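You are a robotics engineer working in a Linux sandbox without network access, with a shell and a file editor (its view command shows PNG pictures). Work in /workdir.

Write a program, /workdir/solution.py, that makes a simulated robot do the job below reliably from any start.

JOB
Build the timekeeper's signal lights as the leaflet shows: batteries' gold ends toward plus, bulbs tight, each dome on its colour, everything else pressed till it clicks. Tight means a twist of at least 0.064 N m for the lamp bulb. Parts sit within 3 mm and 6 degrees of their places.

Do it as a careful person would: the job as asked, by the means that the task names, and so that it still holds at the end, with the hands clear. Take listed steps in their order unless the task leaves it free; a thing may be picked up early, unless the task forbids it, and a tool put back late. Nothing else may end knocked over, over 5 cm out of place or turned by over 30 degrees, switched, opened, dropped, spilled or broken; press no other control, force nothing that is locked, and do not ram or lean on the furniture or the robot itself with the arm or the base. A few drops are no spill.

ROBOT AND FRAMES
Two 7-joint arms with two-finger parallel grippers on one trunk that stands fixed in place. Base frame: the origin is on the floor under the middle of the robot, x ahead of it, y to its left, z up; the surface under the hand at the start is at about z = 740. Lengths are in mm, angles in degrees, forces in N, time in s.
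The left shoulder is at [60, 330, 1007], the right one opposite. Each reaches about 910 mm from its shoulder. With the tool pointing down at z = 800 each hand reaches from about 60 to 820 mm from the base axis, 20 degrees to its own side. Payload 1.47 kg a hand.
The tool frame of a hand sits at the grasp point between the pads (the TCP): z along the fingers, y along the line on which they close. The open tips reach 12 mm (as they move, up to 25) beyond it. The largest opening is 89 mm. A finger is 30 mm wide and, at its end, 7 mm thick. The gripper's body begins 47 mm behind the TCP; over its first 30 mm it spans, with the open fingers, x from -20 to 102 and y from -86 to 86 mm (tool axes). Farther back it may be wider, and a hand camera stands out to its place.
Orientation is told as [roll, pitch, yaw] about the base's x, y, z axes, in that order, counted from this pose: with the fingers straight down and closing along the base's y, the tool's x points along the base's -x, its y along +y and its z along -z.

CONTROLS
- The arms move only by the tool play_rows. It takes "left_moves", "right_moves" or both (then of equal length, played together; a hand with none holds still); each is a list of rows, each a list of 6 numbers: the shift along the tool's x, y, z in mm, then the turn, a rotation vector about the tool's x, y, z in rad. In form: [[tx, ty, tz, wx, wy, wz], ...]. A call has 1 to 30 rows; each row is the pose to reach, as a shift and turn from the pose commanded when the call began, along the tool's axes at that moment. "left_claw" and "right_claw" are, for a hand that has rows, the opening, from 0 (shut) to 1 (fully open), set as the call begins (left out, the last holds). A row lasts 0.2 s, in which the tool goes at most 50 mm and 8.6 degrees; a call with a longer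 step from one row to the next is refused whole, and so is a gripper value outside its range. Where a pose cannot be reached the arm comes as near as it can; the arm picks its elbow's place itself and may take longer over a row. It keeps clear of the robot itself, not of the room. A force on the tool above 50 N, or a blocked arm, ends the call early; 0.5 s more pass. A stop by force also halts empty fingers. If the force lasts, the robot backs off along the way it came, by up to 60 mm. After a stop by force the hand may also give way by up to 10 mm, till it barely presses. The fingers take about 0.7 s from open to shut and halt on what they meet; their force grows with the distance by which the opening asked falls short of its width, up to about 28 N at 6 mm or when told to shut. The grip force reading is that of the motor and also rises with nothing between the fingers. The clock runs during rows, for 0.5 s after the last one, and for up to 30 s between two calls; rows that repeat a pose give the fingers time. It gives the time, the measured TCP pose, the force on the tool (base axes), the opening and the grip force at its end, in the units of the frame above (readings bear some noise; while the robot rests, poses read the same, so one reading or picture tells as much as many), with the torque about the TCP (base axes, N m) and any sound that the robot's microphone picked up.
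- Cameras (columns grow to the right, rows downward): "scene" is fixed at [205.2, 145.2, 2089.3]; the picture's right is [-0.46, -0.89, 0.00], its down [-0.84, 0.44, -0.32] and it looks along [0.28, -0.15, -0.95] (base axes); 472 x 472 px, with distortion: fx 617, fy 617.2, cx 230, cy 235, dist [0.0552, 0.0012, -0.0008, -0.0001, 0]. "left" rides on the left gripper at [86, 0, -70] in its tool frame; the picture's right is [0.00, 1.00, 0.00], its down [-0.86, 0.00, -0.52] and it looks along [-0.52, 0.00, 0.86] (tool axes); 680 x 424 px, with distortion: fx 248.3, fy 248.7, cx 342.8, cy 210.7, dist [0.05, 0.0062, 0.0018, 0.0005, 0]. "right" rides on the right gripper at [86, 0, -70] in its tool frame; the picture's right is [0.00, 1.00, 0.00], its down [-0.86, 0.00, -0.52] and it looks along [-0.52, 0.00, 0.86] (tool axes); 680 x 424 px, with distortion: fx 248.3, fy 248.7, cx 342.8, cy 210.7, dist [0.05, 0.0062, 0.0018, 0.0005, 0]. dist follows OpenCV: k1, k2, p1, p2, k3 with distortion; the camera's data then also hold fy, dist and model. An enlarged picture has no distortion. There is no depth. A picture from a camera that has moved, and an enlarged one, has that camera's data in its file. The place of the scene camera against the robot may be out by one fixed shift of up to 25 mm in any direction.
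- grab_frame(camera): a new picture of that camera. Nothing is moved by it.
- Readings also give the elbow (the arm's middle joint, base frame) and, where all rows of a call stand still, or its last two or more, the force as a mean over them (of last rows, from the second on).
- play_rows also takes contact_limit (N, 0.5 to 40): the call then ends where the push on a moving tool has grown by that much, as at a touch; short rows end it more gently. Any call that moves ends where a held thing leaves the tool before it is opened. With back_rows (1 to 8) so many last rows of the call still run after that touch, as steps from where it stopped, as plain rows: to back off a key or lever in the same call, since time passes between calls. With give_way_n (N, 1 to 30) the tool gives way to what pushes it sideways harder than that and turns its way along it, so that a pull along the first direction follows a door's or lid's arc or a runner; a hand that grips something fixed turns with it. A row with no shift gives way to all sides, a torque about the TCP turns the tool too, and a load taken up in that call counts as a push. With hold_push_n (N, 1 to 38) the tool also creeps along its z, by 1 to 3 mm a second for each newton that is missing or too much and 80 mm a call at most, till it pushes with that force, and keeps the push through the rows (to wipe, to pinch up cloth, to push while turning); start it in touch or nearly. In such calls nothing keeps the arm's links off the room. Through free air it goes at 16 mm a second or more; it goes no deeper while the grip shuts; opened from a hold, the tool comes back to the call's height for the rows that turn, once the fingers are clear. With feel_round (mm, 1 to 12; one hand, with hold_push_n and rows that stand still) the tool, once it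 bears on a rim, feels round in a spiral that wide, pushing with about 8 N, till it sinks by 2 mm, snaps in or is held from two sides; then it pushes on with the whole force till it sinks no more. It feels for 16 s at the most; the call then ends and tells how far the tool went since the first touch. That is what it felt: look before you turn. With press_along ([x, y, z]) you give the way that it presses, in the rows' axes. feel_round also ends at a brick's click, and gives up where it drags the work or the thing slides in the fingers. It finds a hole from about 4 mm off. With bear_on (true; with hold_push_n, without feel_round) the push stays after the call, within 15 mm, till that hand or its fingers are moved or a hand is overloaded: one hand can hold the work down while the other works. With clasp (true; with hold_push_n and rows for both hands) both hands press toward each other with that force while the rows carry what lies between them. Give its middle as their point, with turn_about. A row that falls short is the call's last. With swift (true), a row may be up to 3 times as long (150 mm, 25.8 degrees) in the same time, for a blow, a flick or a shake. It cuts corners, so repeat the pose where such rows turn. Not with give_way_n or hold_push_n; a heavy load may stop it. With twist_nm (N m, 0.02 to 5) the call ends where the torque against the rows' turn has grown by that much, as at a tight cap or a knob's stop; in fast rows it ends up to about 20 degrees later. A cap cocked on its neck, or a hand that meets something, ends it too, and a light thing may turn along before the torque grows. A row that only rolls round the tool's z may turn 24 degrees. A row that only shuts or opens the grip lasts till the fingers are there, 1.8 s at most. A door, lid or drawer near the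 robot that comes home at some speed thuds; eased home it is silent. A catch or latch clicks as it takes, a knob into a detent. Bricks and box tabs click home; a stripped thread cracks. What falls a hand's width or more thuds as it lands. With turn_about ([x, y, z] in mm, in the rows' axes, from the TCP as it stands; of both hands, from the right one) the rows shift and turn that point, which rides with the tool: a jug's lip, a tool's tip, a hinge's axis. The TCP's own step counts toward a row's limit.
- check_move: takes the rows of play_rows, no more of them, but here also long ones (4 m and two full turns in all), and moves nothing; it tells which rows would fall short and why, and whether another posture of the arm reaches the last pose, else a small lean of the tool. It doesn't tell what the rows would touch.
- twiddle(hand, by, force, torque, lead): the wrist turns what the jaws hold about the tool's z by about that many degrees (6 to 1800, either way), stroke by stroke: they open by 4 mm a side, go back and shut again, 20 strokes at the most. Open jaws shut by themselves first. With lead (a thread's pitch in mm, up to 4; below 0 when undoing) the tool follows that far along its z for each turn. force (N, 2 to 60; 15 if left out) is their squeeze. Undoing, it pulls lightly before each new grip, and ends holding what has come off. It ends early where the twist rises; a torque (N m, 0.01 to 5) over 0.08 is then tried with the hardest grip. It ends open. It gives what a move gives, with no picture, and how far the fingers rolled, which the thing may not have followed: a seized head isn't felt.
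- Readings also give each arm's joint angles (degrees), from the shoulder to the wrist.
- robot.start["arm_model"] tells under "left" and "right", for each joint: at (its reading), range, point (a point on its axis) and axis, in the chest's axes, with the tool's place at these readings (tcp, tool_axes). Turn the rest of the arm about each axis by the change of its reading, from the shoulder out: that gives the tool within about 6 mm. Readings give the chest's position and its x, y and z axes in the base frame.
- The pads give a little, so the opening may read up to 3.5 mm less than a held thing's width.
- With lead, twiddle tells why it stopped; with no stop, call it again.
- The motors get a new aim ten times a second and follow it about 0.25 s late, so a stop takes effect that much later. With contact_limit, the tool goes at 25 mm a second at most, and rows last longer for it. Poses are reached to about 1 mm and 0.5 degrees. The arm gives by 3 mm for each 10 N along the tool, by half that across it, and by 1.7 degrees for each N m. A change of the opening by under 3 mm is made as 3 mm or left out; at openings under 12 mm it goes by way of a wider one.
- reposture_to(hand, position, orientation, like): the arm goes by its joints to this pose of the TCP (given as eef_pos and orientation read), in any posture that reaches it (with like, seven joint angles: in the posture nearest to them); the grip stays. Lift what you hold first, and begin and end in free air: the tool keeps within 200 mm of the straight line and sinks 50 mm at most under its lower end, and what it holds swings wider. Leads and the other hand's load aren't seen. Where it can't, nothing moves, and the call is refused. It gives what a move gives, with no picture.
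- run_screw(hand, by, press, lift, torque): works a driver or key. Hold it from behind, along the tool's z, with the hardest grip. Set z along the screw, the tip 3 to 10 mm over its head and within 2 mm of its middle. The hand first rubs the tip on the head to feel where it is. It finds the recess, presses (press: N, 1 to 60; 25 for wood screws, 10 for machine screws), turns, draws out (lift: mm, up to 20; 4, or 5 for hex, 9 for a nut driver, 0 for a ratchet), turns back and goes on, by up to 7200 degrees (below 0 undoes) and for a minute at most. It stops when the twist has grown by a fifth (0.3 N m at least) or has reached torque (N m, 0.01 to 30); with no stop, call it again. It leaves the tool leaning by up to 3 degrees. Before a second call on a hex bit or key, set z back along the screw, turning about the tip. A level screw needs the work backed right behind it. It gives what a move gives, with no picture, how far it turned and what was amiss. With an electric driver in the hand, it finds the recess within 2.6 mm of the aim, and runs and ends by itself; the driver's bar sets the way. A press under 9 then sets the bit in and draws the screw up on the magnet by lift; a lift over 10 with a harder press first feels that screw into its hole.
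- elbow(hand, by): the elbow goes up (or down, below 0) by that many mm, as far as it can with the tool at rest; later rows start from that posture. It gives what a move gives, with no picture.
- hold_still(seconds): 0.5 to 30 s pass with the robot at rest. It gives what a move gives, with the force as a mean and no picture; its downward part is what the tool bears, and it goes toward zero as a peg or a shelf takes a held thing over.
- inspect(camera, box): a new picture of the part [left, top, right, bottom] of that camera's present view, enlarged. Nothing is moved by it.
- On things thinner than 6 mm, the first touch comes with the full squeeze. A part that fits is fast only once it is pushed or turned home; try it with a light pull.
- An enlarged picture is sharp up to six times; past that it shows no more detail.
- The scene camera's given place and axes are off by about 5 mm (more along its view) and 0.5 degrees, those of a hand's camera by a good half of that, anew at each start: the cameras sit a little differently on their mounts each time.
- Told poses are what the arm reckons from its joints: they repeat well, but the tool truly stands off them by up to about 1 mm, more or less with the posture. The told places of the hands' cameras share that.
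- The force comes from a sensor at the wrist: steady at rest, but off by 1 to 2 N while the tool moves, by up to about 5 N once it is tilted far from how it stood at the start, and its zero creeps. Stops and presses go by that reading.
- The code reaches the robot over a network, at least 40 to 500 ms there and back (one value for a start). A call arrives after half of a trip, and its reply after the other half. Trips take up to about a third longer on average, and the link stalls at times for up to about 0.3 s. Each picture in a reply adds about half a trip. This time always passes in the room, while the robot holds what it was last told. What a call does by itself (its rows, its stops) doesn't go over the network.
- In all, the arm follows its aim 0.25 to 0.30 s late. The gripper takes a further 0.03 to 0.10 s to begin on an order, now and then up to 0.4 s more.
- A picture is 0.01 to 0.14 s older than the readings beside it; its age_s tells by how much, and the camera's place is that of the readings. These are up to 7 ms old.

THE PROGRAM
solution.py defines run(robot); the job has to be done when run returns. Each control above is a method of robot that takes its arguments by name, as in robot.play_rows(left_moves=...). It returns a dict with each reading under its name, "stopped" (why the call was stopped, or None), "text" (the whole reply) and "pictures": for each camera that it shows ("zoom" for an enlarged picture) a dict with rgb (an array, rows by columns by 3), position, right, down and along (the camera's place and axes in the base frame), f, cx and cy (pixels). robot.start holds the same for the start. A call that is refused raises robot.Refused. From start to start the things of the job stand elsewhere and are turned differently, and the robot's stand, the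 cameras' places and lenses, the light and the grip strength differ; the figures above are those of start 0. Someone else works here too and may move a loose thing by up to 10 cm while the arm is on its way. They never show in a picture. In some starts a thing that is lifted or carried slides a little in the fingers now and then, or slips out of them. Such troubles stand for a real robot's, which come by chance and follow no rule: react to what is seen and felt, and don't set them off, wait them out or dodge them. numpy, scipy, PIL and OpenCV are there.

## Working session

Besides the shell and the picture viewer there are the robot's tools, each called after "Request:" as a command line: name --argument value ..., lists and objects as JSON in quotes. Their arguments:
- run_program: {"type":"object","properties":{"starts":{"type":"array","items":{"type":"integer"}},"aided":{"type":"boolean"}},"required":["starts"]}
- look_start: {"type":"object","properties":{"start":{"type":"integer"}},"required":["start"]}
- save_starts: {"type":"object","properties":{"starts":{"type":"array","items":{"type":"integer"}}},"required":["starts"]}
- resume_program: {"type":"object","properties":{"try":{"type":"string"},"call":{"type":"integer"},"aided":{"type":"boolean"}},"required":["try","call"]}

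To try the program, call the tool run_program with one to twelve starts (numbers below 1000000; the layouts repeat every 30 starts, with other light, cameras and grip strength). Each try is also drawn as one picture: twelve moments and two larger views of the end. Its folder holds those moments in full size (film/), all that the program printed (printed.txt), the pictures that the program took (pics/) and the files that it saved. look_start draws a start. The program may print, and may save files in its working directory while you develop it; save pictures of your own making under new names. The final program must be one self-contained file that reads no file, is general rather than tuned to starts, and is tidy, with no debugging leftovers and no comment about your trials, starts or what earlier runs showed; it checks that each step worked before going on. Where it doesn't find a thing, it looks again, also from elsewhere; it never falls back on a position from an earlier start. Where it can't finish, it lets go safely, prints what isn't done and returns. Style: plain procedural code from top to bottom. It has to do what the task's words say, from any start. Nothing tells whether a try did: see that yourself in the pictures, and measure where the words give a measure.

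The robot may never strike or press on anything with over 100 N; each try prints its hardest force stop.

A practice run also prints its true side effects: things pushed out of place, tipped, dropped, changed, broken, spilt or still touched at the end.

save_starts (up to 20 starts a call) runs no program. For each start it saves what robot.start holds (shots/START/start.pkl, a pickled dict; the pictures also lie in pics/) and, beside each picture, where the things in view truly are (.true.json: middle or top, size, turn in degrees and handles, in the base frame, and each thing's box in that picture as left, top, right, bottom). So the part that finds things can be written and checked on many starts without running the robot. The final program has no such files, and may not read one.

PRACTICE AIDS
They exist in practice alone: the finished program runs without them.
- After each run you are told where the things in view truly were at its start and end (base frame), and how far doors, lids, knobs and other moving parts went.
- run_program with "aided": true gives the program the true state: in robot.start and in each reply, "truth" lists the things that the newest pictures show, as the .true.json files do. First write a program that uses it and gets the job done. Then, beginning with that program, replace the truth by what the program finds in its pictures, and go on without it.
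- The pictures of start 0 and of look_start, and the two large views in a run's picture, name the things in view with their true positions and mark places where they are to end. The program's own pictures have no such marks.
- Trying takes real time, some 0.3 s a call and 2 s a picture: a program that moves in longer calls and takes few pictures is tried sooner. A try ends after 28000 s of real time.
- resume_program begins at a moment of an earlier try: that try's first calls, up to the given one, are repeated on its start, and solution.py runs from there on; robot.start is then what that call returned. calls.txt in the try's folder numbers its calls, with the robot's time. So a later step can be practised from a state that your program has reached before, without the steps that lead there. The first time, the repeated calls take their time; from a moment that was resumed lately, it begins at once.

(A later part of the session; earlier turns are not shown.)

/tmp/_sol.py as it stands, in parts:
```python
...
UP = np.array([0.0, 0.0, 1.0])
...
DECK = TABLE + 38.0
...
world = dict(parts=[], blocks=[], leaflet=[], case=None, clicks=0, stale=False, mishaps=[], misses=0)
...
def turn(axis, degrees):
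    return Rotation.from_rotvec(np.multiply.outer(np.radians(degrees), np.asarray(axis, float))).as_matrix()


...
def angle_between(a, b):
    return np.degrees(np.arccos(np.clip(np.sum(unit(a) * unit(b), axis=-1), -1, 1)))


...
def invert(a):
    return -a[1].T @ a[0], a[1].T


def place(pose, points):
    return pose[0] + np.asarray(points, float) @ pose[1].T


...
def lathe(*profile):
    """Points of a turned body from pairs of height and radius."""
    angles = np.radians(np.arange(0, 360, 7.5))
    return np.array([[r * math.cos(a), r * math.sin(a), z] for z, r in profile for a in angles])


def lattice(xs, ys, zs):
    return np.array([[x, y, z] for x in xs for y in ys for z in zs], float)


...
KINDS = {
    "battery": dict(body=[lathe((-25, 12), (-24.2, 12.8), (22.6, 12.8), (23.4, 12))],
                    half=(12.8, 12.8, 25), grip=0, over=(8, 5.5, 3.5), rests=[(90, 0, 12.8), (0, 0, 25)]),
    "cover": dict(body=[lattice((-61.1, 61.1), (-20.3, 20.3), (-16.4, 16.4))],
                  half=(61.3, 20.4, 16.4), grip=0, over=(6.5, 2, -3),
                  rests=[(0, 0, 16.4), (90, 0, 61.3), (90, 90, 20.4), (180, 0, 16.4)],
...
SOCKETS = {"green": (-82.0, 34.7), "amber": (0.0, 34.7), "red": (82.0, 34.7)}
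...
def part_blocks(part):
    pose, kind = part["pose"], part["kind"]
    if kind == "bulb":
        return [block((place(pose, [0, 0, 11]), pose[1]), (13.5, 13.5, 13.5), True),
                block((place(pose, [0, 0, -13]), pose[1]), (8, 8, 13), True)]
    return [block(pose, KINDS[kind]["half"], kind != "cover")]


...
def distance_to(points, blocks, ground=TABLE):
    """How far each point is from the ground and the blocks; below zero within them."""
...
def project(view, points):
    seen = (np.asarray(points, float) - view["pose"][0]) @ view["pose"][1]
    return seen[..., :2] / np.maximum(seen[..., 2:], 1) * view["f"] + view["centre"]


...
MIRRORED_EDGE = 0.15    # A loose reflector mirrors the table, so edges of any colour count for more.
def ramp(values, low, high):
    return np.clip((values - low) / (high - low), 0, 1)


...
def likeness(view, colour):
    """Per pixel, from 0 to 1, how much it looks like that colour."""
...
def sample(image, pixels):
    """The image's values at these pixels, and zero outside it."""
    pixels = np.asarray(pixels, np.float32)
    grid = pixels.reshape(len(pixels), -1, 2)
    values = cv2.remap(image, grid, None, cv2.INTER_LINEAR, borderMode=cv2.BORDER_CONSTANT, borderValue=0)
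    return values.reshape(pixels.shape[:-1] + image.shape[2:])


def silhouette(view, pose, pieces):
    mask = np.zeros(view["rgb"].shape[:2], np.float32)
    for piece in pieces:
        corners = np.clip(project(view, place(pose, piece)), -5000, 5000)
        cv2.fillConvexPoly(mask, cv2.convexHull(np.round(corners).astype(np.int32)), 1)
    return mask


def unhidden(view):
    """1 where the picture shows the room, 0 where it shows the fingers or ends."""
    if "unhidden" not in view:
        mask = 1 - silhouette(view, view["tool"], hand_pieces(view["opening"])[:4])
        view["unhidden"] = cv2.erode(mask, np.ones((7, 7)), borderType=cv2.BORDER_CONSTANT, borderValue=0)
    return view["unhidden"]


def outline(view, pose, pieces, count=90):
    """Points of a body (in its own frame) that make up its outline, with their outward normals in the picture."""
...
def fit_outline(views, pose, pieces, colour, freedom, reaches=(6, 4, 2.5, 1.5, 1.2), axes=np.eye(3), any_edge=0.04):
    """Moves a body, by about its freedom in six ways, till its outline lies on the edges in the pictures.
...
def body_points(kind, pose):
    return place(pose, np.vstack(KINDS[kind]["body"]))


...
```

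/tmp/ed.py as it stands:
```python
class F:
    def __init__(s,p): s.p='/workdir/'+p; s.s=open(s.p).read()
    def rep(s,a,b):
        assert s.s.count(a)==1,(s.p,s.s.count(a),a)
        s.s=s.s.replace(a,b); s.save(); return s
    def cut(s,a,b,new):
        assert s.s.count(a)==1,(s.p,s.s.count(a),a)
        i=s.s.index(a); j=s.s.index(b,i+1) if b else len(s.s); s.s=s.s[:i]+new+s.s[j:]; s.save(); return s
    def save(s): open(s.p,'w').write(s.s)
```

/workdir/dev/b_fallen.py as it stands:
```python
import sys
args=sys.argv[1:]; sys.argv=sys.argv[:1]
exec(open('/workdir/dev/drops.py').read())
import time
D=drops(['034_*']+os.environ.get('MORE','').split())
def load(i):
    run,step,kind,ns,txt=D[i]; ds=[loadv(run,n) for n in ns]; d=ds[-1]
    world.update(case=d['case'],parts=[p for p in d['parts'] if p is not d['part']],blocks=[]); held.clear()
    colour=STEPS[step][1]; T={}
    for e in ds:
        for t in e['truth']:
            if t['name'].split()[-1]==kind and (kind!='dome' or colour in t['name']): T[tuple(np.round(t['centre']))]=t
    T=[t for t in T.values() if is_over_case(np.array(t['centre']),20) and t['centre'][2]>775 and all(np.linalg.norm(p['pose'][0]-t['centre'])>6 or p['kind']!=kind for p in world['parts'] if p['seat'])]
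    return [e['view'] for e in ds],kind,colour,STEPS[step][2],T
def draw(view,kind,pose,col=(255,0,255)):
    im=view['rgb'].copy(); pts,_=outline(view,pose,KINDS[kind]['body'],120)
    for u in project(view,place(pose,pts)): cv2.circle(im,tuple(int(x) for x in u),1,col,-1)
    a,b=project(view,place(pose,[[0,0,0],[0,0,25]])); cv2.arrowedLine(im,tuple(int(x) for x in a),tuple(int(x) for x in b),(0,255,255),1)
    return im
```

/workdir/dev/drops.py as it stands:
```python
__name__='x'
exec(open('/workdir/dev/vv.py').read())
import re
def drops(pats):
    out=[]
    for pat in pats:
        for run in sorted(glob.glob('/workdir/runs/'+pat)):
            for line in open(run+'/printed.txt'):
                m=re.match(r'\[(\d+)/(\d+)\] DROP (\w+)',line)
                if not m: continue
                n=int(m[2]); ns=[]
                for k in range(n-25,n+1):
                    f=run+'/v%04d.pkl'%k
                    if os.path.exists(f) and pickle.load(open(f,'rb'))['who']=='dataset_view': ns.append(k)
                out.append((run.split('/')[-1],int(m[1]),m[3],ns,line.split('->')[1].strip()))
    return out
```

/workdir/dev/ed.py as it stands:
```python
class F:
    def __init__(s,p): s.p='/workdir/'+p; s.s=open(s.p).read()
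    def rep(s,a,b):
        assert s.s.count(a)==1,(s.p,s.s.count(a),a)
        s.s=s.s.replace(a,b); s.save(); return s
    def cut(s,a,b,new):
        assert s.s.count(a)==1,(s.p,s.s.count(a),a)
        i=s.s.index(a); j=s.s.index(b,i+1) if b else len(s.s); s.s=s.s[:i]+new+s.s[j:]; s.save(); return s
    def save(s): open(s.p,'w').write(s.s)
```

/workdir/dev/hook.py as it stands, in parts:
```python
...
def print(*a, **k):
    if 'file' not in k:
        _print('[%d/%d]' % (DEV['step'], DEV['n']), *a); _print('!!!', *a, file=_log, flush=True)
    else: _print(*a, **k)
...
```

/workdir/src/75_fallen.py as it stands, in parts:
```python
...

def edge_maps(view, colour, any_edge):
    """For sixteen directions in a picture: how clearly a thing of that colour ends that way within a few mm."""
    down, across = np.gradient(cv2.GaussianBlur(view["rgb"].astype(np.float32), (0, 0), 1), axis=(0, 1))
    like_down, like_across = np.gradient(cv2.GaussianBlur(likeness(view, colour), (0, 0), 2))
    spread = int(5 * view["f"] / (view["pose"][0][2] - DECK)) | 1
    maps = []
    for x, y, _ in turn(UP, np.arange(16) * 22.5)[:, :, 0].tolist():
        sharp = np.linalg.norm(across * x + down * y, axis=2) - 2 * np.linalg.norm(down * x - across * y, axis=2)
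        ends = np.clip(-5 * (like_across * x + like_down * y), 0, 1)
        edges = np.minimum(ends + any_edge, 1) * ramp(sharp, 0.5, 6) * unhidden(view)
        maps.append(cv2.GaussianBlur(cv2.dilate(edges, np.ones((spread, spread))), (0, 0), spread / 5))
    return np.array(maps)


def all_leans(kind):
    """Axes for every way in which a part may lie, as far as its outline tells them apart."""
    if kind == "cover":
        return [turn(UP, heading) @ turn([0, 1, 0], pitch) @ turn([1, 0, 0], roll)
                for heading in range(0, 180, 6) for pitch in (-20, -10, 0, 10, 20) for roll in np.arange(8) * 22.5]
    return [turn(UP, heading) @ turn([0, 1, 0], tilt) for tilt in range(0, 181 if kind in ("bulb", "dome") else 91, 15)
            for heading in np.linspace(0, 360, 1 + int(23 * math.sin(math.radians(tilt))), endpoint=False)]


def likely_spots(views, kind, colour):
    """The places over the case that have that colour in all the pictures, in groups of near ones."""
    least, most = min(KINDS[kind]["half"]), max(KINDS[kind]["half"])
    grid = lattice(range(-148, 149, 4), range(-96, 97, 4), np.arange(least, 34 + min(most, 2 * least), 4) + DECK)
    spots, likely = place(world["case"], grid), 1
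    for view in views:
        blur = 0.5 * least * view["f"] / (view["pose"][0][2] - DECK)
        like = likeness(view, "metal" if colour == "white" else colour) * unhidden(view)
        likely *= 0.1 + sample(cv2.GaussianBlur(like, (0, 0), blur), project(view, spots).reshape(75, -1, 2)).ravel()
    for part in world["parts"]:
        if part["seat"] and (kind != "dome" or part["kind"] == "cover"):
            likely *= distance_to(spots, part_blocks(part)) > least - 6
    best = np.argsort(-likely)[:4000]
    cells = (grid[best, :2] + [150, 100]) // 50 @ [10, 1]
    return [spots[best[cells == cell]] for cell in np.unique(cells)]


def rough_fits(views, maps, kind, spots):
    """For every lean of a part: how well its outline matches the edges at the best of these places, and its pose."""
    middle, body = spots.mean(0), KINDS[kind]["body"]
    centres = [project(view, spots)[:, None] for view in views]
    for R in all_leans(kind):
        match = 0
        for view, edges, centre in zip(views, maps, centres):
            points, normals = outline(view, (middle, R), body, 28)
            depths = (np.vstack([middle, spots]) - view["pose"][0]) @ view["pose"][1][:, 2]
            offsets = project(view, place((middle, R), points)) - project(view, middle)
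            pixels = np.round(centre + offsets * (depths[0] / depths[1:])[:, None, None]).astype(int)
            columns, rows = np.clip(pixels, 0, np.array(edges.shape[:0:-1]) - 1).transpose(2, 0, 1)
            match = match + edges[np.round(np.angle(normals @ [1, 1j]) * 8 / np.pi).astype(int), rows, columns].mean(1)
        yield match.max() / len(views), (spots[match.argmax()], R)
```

View /tmp/m.png

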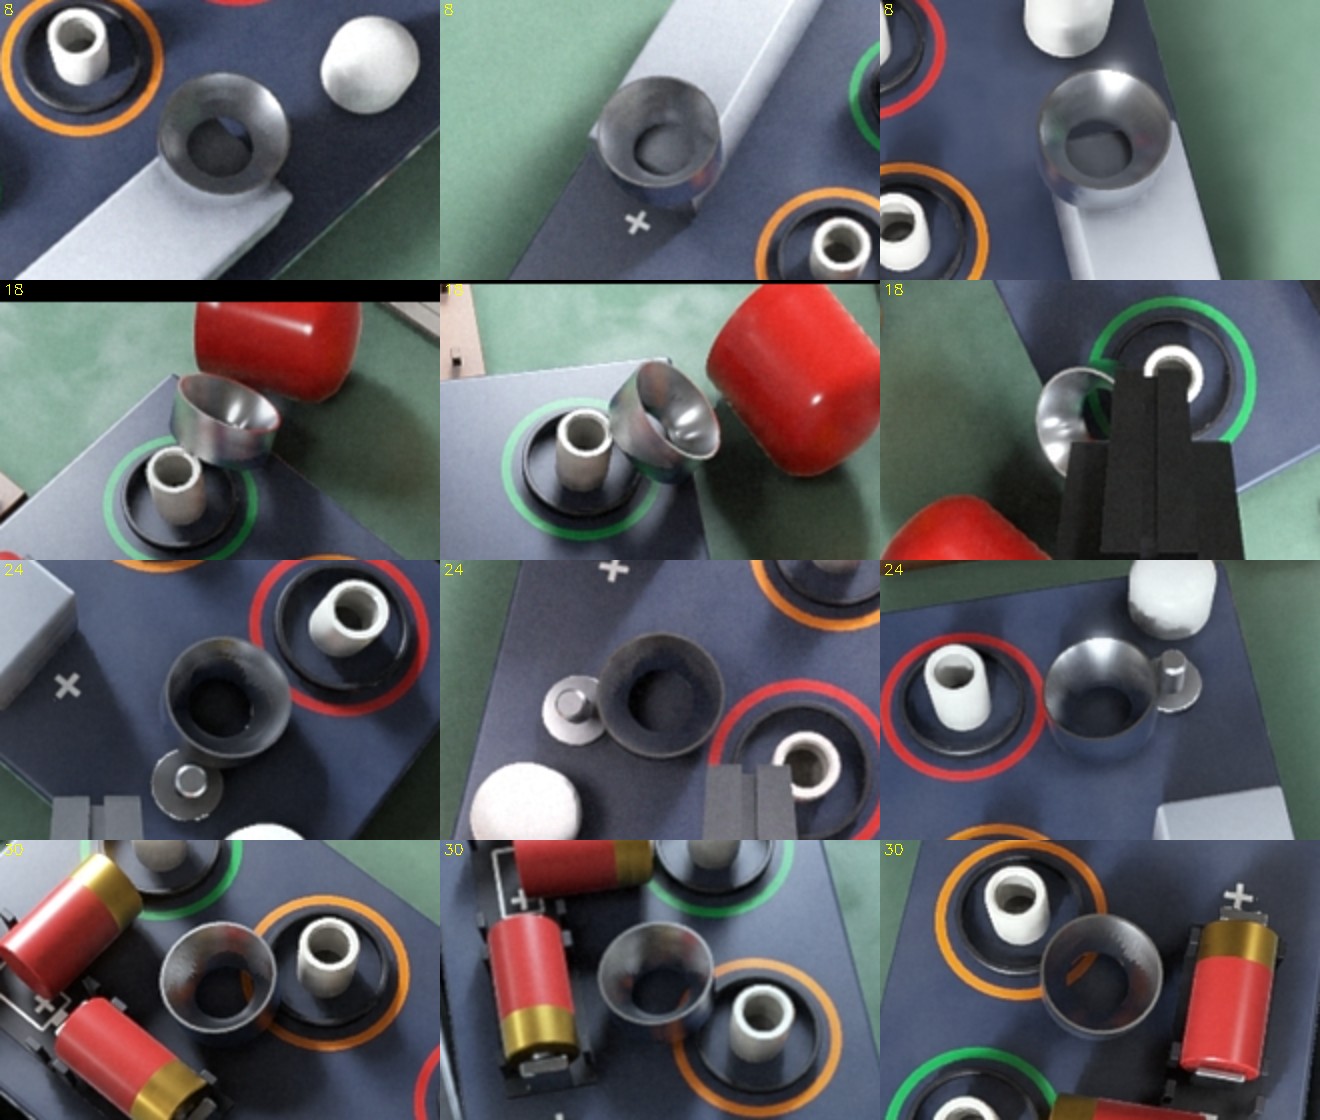

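```bash
cd /workdir; cat > /tmp/e.py <<'EOF'
exec(open('/workdir/dev/ed.py').read())
f=F('src/75_fallen.py')
f.cut('def likely_spots',None,'''def likely_spots(views, kind, colour):
    """The places over the case that best have that colour in all the pictures, in groups of near ones."""
    least, most = min(KINDS[kind]["half"]), max(KINDS[kind]["half"])
    grid = lattice(range(-148, 149, 4), range(-96, 97, 4), np.arange(least - 2, 36 + min(most, 2 * least), 4) + DECK)
    spots, likely = place(world["case"], grid), 1
    for view in views:
        like = likeness(view, "metal" if colour == "white" else colour) * unhidden(view) + (1 - unhidden(view)) / 2
        like = cv2.GaussianBlur(like, (0, 0), 0.5 * least * view["f"] / (view["pose"][0][2] - DECK))
        likely *= 0.1 + sample(like, project(view, spots).reshape(75, -1, 2)).ravel()
    for part in world["parts"]:
        if part["seat"] and (kind != "dome" or part["kind"] == "cover"):
            likely *= distance_to(spots, part_blocks(part)) > least - 6
    best = np.argsort(-likely)[:min(np.count_nonzero(likely), 4000 if kind == "cover" else 40000)]
    cells = (grid[best, :2] + [150, 100]) // 40 @ [10, 1]
    return [spots[best[cells == cell]] for cell in np.unique(cells)]


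def telling_edges(kind):
    """The bodies whose outlines give a part away."""
    return [KINDS[kind]["body"]] + [[lathe((8, 20.2))]] * (kind == "reflector")


def rough_fits(views, maps, kind, spots):
    """For every lean of a part: how well its outline matches the edges at the best of these places, and its pose."""
    middle, bodies = spots.mean(0), telling_edges(kind)
    centres = [project(view, spots)[:, None] for view in views]
    for R in all_leans(kind):
        match = 0
        for view, edges, centre in zip(views, maps, centres):
            points, normals = map(np.vstack, zip(*(outline(view, (middle, R), body, 28) for body in bodies)))
            depths = (np.vstack([middle, spots]) - view["pose"][0]) @ view["pose"][1][:, 2]
            offsets = project(view, place((middle, R), points)) - project(view, middle)
            pixels = np.round(centre + offsets * (depths[0] / depths[1:])[:, None, None]).astype(int)
            columns, rows = np.clip(pixels, 0, np.array(edges.shape[:0:-1]) - 1).transpose(2, 0, 1)
            match = match + edges[np.round(np.angle(normals @ [1, 1j]) * 8 / np.pi).astype(int), rows, columns].mean(1)
        match *= spots[:, 2] + body_points(kind, (0 * middle, R))[:, 2].min() > DECK - 6
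        yield match.max() / len(views), (spots[match.argmax()], R)


def fine_fit(views, kind, colour, pose):
    """Fits a part freely to several pictures. Gives its score and its pose."""
    any_edge = MIRRORED_EDGE if kind == "reflector" else 0.08
    bodies = telling_edges(kind)
    pose, on_edge, seen = fit_outline(views, pose, bodies[-1], colour, (4, 4, 4, 7, 7, 7), (5, 3.5, 2.5, 1.5, 1.2),
                                      any_edge=any_edge)
    on_body = fit_outline(views, pose, bodies[0], colour, (0.3,) * 6, (1.2,), any_edge=any_edge)[1]
    above = body_points(kind, pose)[:, 2].min() > DECK - 3
    return (on_edge + on_body) / 2 * ramp(seen, 0.3, 0.7) * above, pose


def find_fallen(views, kind, colour):
    """Tries every pose for a part that lies anyhow on the case. Gives scores and poses, the best first."""
    maps = [edge_maps(view, colour, 0.6 if kind == "reflector" else 0.25) for view in views]
    rough = [fit for spots in likely_spots(views, kind, colour) for fit in rough_fits(views, maps, kind, spots)]
    tried = []
    for _, pose in sorted(rough, key=lambda fit: -fit[0]):
        if len(tried) < 60 and sum(np.linalg.norm(other[0] - pose[0]) < 9 for other in tried) < 5:
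            tried.append(pose)
    return sorted((fine_fit(views, kind, colour, pose) for pose in tried), key=lambda fit: -fit[0])
''')
EOF
python3 /tmp/e.py; cat > dev/b_fall2.py <<'EOF'
exec(open('/workdir/dev/b_fallen.py').read())
def one(i):
    views,kind,colour,spot,T=load(i); t0=time.time()
    fits=find_fallen(views,kind,colour)
    out='%d %s %.0fs'%(i,kind,time.time()-t0)
    isT=lambda f:any(np.linalg.norm(f[1][0]-t['centre'])<7 for t in T)
    for t in T:
        c=np.array(t['centre']); rk=[k for k,f in enumerate(fits) if np.linalg.norm(f[1][0]-c)<7]
        out+=' | rank %s score %.2f err %s tilt %d/%d'%(rk[0],fits[rk[0]][0],(fits[rk[0]][1][0]-c).round(1),angle_between(fits[rk[0]][1][1][:,2],UP),t['tilt']) if rk else ' | MISSED'
    fa=[f for f in fits if not isT(f)]
    if fa: out+=' || false %.2f at %s tilt %d'%(fa[0][0],place(invert(world['case']),fa[0][1][0]).round(),angle_between(fa[0][1][1][:,2],UP))
    return out
import multiprocessing as mp
sys.modules['x']=sys.modules['__main__']
with mp.get_context('fork').Pool(2) as P:
    for r in P.imap(one,[i for i in range(len(D)) if not args or D[i][2] in args or str(i) in args]): print(r,flush=True)
EOF
OMP_NUM_THREADS=1 python3 dev/b_fall2.py
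```

```text
0 battery 16s | rank 0 score 0.86 err [-0.4  0.3  0.1] tilt 95/87 || false 0.61 at [-12. -69. 802.] tilt 54
1 cover 25s | rank 0 score 0.74 err [0.9 0.  1.2] tilt 91/87 || false 0.57 at [-98.  -4. 822.] tilt 105
2 cap 15s || false 0.71 at [-74.  38. 794.] tilt 56
3 reflector 27s | rank 0 score 0.86 err [ 0.3 -0.3  0.7] tilt 40/40 || false 0.82 at [-32. -44. 808.] tilt 70
4 battery 16s || false 0.57 at [ 75.  30. 791.] tilt 83
5 battery 15s | rank 0 score 0.83 err [ 0.2 -0.8 -0. ] tilt 94/123 || false 0.64 at [-81. -39. 810.] tilt 40
6 cover 30s || false 0.52 at [ -1.  31. 802.] tilt 3
7 cap 15s | rank 0 score 0.96 err [-0.2 -0.3 -0.9] tilt 9/11 || false 0.75 at [ 75.  28. 795.] tilt 64
8 reflector 26s | rank 1 score 0.89 err [-0.1 -0.  -0.1] tilt 2/0 || false 0.91 at [-81.  35. 787.] tilt 3
9 bulb 30s || false 0.71 at [ 71.  37. 803.] tilt 143
10 bulb 29s | MISSED || false 0.63 at [ 75.  30. 803.] tilt 157
11 dome 25s || false 0.43 at [-67.  36. 819.] tilt 15
12 dome 24s | rank 0 score 0.92 err [-0.2  0.8 -0.2] tilt 2/0 || false 0.48 at [  7.  32. 823.] tilt 74
13 dome 24s | rank 0 score 0.71 err [-0.9  2.9  2.5] tilt 11/0 || false 0.55 at [ 87.  36. 818.] tilt 44
14 battery 15s || false 0.62 at [ 72.  34. 799.] tilt 62
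15 battery 14s | rank 0 score 0.92 err [-0.   0.7 -0.7] tilt 75/67 || false 0.78 at [-39. -43. 798.] tilt 81
16 cover 22s | rank 0 score 0.97 err [ 0.4  0.4 -0.3] tilt 151/150 || false 0.77 at [ 67.   9. 815.] tilt 59
17 cap 14s || false 0.70 at [-75.  36. 797.] tilt 65
18 reflector 25s | rank 0 score 0.92 err [ 0.8 -1.4 -0.6] tilt 32/32 || false 0.82 at [-33. -40. 807.] tilt 81
19 reflector 25s | rank 0 score 0.93 err [-0.1 -0.1  0.1] tilt 38/39 || false 0.84 at [-72.  32. 797.] tilt 62
20 bulb 28s | rank 0 score 0.88 err [ 0.5 -1.1  0.4] tilt 1/0 || false 0.76 at [-71.  12. 809.] tilt 49
21 battery 15s | rank 0 score 0.84 err [0.9 0.3 0.8] tilt 95/0 || false 0.66 at [ 56.  -5. 806.] tilt 32
22 battery 14s | rank 0 score 0.87 err [0.4 1.  1.5] tilt 69/39 || false 0.70 at [-30. -39. 799.] tilt 98
23 cap 15s | rank 0 score 0.90 err [ 0.5  1.7 -0.5] tilt 4/0 || false 0.73 at [ 74.  30. 799.] tilt 47
24 reflector 25s | rank 0 score 0.83 err [-0.   0.6  1.3] tilt 7/6 || false 0.80 at [ 74.  29. 792.] tilt 9
25 reflector 25s | rank 1 score 0.88 err [0.2 0.9 1.2] tilt 7/6 | rank 0 score 0.92 err [1.3 0.3 0.8] tilt 47/48 || false 0.78 at [ 75.  26. 789.] tilt 13
26 reflector 26s | rank 5 score 0.80 err [0.4 0.8 0.8] tilt 1/0 | rank 1 score 0.85 err [1.5 0.7 2.7] tilt 7/0 || false 0.87 at [-82.  34. 788.] tilt 6
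27 battery 15s | rank 0 score 0.76 err [-3.9 -1.   1.9] tilt 81/91 || false 0.68 at [-69. -23. 801.] tilt 92
28 battery 15s | rank 0 score 0.79 err [-0.2 -1.3  1.4] tilt 86/147 | rank 3 score 0.78 err [-1.4 -2.   1.2] tilt 92/135 || false 0.68 at [-70. -19. 801.] tilt 74
29 cover 26s || false 0.50 at [-70. -17. 817.] tilt 49
30 reflector 26s | rank 1 score 0.78 err [-1.2 -0.8  1.8] tilt 11/8 || false 0.79 at [ -6.  33. 798.] tilt 55
31 reflector 25s || false 0.87 at [-76.  30. 795.] tilt 1
32 battery 16s | rank 0 score 0.87 err [ 1.1 -0.6  1.7] tilt 94/35 || false 0.71 at [-81. -41. 811.] tilt 60
33 cover 21s | rank 0 score 0.87 err [0.5 1.1 0.7] tilt 89/90 || false 0.67 at [-78.  -8. 801.] tilt 89
34 cap 16s || false 0.71 at [  1.  39. 791.] tilt 94
35 reflector 27s || false 0.83 at [-34. -43. 812.] tilt 72
36 reflector 27s | rank 0 score 0.93 err [ 0.8  0.4 -0. ] tilt 46/47 || false 0.82 at [-35. -40. 813.] tilt 63
37 bulb 31s || false 0.75 at [ 77.  36. 804.] tilt 148
```

```bash
cd /workdir; cat > /tmp/e.py <<'EOF'
exec(open('/workdir/dev/ed.py').read())
f=F('src/75_fallen.py')
f.cut('def edge_maps','def all_leans','''def per_mm_on_deck(view):
    return view["f"] / (view["pose"][0][2] - DECK)


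def accounted_for(view):
    """1 where a picture shows the fingers or an edge of the case's fittings or of a seated part, else 0."""
    fittings = (((DECK + 2, 10), (DECK + 20, 10)), ((DECK + 5, 22.5),), ((DECK, 27.5),), ((DECK, 31.7),))
    known = [(world["case"], [lathe(*profile) + [x, y, 0]]) for x, y in SOCKETS.values() for profile in fittings]
    known += [(part["pose"], body) for part in world["parts"] if part["seat"] for body in telling_edges(part["kind"])]
    mask, width = 1 - unhidden(view), np.ones((int(2 * per_mm_on_deck(view)) | 1,) * 2)
    for pose, body in known:
        mask = np.maximum(mask, cv2.morphologyEx(silhouette(view, pose, body), cv2.MORPH_GRADIENT, width))
    return mask


def edge_maps(view, colour, reach):
    """For sixteen directions in a picture: how clearly a thing of that colour ends that way, within that many mm."""
    down, across = np.gradient(cv2.GaussianBlur(view["rgb"].astype(np.float32), (0, 0), 0.8), axis=(0, 1))
    like_down, like_across = np.gradient(cv2.GaussianBlur(likeness(view, colour), (0, 0), 2))
    spread, known, maps = int(2 * reach * per_mm_on_deck(view)) | 1, accounted_for(view), []
    for x, y, _ in turn(UP, np.arange(16) * 22.5)[:, :, 0].tolist():
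        sharp = np.linalg.norm(across * x + down * y, axis=2) - 2 * np.linalg.norm(down * x - across * y, axis=2)
        ends = ramp(-(like_across * x + like_down * y), 0, 0.2) + (0.7 if colour == "metal" else 0.4)
        edges = np.where(known, KNOWN, np.minimum(ends, 1) * ramp(sharp, 0.5, 5))
        maps.append(cv2.GaussianBlur(cv2.dilate(edges, np.ones((spread, spread))), (0, 0), spread / 5))
    return np.array(maps)


''')
f.cut('def rough_fits',None,'''def edge_match(views, maps, kind, spots, R):
    """How well the outlines of a part with these axes match the maps of edges at each of some near places."""
    middle, match = spots.mean(0), 0
    for view, edges in zip(views, maps):
        points, normals = map(np.vstack, zip(*(outline(view, (middle, R), body, 32) for body in telling_edges(kind))))
        depths = (np.vstack([middle, spots]) - view["pose"][0]) @ view["pose"][1][:, 2]
        offsets = project(view, place((middle, R), points)) - project(view, middle)
        pixels = np.round(project(view, spots)[:, None] + offsets * (depths[0] / depths[1:])[:, None, None])
        columns, rows = np.clip(pixels.astype(int), 0, np.array(edges.shape[:0:-1]) - 1).transpose(2, 0, 1)
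        match = match + edges[np.round(np.angle(normals @ [1, 1j]) * 8 / np.pi).astype(int), rows, columns].mean(1)
    return match / len(views) * (spots[:, 2] + body_points(kind, (0 * middle, R))[:, 2].min() > DECK - 5)


def find_fallen(views, kind, colour):
    """Tries every pose for a part that lies anyhow on the case. Gives scores and poses, the best first."""
    wide, narrow = ([edge_maps(view, colour, reach) for view in views] for reach in (2.5, 1.1))
    rough, tried, found = [], [], []
    for spots, R in itertools.product(likely_spots(views, kind, colour), all_leans(kind)):
        match = edge_match(views, wide, kind, spots, R)
        rough.append((match.max(), (spots[match.argmax()], R)))
    for _, pose in sorted(rough, key=lambda fit: -fit[0]):
        if len(tried) < 40 and sum(np.linalg.norm(other - pose[0]) < 9 for other in tried) < 6:
            tried.append(pose[0])
            pose = fit_outline(views, pose, telling_edges(kind)[-1], colour, (4, 4, 4, 7, 7, 7),
                               (4, 3, 2, 1.5, 1.2), any_edge=0.1)[0]
            shapes = [silhouette(view, pose, KINDS[kind]["body"]) * unhidden(view) for view in views]
            inside = sum(np.vdot(shape, likeness(view, "metal" if colour in ("white", "grey") else colour)) for shape, view in zip(shapes, views)) / sum(map(np.sum, shapes))
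            found.append((edge_match(views, narrow, kind, pose[0][None], pose[1])[0], pose, inside))
    return sorted(found, key=lambda fit: -fit[0])
''')
f.rep('''def per_mm_on_deck''','''KNOWN = 0.3


def per_mm_on_deck''')
f.rep('''0.5 * least * view["f"] / (view["pose"][0][2] - DECK))''','''0.5 * least * per_mm_on_deck(view))''')
f=F('dev/b_fall2.py')
f.rep("score %.2f err %s tilt %d/%d'%(rk[0],fits[rk[0]][0],","score %.2f in %.2f err %s tilt %d/%d'%(rk[0],fits[rk[0]][0],fits[rk[0]][2],")
f.rep("false %.2f at %s tilt %d'%(fa[0][0],","false %.2f in %.2f at %s tilt %d'%(fa[0][0],fa[0][2],")
EOF
python3 /tmp/e.py; OMP_NUM_THREADS=1 python3 dev/b_fall2.py | sort -k2,2 -s
```

```text
0 battery 18s | rank 0 score 0.92 in 0.91 err [0.9 1.  0.1] tilt 83/87 || false 0.60 in 0.76 at [-12. -69. 802.] tilt 54
4 battery 17s || false 0.41 in 0.14 at [ 75.  30. 790.] tilt 83
5 battery 17s | rank 0 score 0.92 in 0.90 err [-1.6 -0.4  0.6] tilt 83/123 || false 0.63 in 0.81 at [-29. -12. 798.] tilt 62
14 battery 18s || false 0.46 in 0.18 at [ 76.  36. 799.] tilt 46
15 battery 19s | rank 0 score 0.93 in 0.80 err [-0.2  0.5 -0.3] tilt 72/67 || false 0.64 in 0.81 at [-41. -43. 798.] tilt 99
21 battery 17s | rank 0 score 0.90 in 0.94 err [0.8 1.7 1.3] tilt 85/0 || false 0.59 in 0.84 at [ 44.  -4. 804.] tilt 15
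22 battery 18s | rank 0 score 0.97 in 0.89 err [0.5 1.  1.5] tilt 70/39 || false 0.69 in 0.86 at [-30. -40. 798.] tilt 97
27 battery 17s | rank 0 score 0.75 in 0.79 err [-3.9 -0.6  2.2] tilt 80/91 || false 0.66 in 0.72 at [-68. -22. 800.] tilt 86
28 battery 17s | rank 0 score 0.89 in 0.92 err [-0.3 -2.9  1.3] tilt 93/147 | rank 5 score 0.78 in 0.82 err [-3.2 -1.9  1.3] tilt 84/135 || false 0.70 in 0.88 at [ 61.  -7. 800.] tilt 59
32 battery 17s | rank 0 score 0.93 in 0.86 err [1.1 3.1 1.4] tilt 85/35 || false 0.70 in 0.82 at [-81. -41. 811.] tilt 60
9 bulb 35s || false 0.59 in 0.77 at [ 81.  35. 792.] tilt 57
10 bulb 34s | MISSED || false 0.53 in 0.81 at [ 83.  28. 794.] tilt 61
20 bulb 32s | rank 0 score 0.58 in 0.99 err [1.  1.1 0.4] tilt 9/0 || false 0.54 in 0.98 at [-67.  16. 807.] tilt 40
37 bulb 37s || false 0.51 in 0.99 at [  1.  41. 794.] tilt 46
2 cap 18s || false 0.57 in 0.85 at [ 75.  34. 791.] tilt 90
7 cap 17s | rank 0 score 0.99 in 0.99 err [-0.2 -0.2 -0.9] tilt 9/11 || false 0.61 in 0.82 at [ -4.  28. 792.] tilt 27
17 cap 17s || false 0.53 in 0.87 at [ -4.  28. 792.] tilt 68
23 cap 17s | rank 0 score 0.92 in 0.98 err [ 0.3  1.7 -0.6] tilt 8/0 || false 0.61 in 0.89 at [ -5.  34. 790.] tilt 89
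34 cap 16s || false 0.61 in 0.86 at [ 75.  33. 793.] tilt 91
1 cover 28s | rank 0 score 0.65 in 0.99 err [ 0.9 -0.   1.1] tilt 91/87 || false 0.52 in 0.97 at [-103.   -7.  816.] tilt 92
6 cover 33s || false 0.37 in 0.69 at [-45. -36. 838.] tilt 110
16 cover 28s | rank 0 score 0.85 in 0.94 err [ 0.4  0.4 -0.3] tilt 151/150 || false 0.63 in 0.92 at [ 64.   2. 814.] tilt 87
29 cover 29s || false 0.43 in 0.72 at [-78. -19. 809.] tilt 133
33 cover 23s | rank 0 score 0.76 in 0.99 err [0.5 1.2 0.8] tilt 89/90 || false 0.58 in 0.96 at [-71.  -7. 801.] tilt 89
11 dome 29s || false 0.34 in 0.08 at [-88.  25. 812.] tilt 10
12 dome 30s | rank 0 score 0.88 in 0.88 err [-0.2  0.7 -0.2] tilt 2/0 || false 0.50 in 0.63 at [ -5.  19. 832.] tilt 55
13 dome 29s | rank 0 score 0.72 in 0.96 err [-0.9  2.8  2.5] tilt 11/0 || false 0.61 in 0.87 at [ 87.  36. 818.] tilt 44
3 reflector 29s | rank 0 score 0.79 in 0.84 err [ 0.5 -0.3  0.4] tilt 40/40 || false 0.68 in 0.76 at [ 76.  28. 791.] tilt 14
8 reflector 31s | rank 0 score 0.83 in 0.90 err [-0.1 -0.  -0.1] tilt 2/0 || false 0.70 in 0.74 at [ -4.  29. 796.] tilt 47
18 reflector 30s | rank 0 score 0.71 in 0.87 err [ 0.7 -1.5 -0.4] tilt 32/32 || false 0.65 in 0.83 at [-78.  32. 785.] tilt 11
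19 reflector 30s | rank 0 score 0.75 in 0.92 err [-0.1 -0.1  0.1] tilt 38/39 || false 0.69 in 0.96 at [ 49.   7. 807.] tilt 74
24 reflector 30s | rank 0 score 0.82 in 0.72 err [-0.1  0.6  1.4] tilt 7/6 || false 0.72 in 0.74 at [  4.  28. 790.] tilt 23
25 reflector 31s | rank 0 score 0.84 in 0.69 err [0.2 0.9 1.2] tilt 7/6 | rank 6 score 0.83 in 0.94 err [1.1 0.4 0.8] tilt 47/48 || false 0.67 in 0.74 at [ 74.  35. 791.] tilt 21
26 reflector 30s | rank 6 score 0.73 in 0.91 err [0.4 0.9 0.6] tilt 3/0 | rank 0 score 0.81 in 0.98 err [1.4 1.7 4.5] tilt 10/0 || false 0.76 in 0.99 at [ -2.  34. 794.] tilt 20
30 reflector 30s | rank 0 score 0.86 in 0.81 err [-0.7 -0.8 -0.1] tilt 5/8 || false 0.73 in 0.77 at [-76.  30. 785.] tilt 13
31 reflector 29s || false 0.77 in 0.86 at [ -1. -19. 798.] tilt 49
35 reflector 29s || false 0.67 in 0.75 at [ 75.  31. 793.] tilt 26
36 reflector 30s | rank 0 score 0.76 in 0.98 err [0.6 0.4 0.2] tilt 46/47 || false 0.65 in 0.79 at [ 76.  27. 788.] tilt 10
```

```bash
cd /workdir; ls; wc -l src/*; cat dev/build.sh
```

```text
__pycache__
dev
pics
runs
shots
solution.py
src
start0
  150 src/10_core.py
  141 src/20_shapes.py
  152 src/30_motion.py
   88 src/40_camera.py
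  189 src/50_outline.py
   63 src/60_case.py
  286 src/70_find.py
   95 src/75_fallen.py
  169 src/80_plan.py
  628 src/90_job.py
 1961 total
#!/bin/bash
# usage: build.sh [extra files]  -> solution.py
cd /workdir; cat src/[1-9]*.py "$@" > solution.py; python3 -m py_compile solution.py
```

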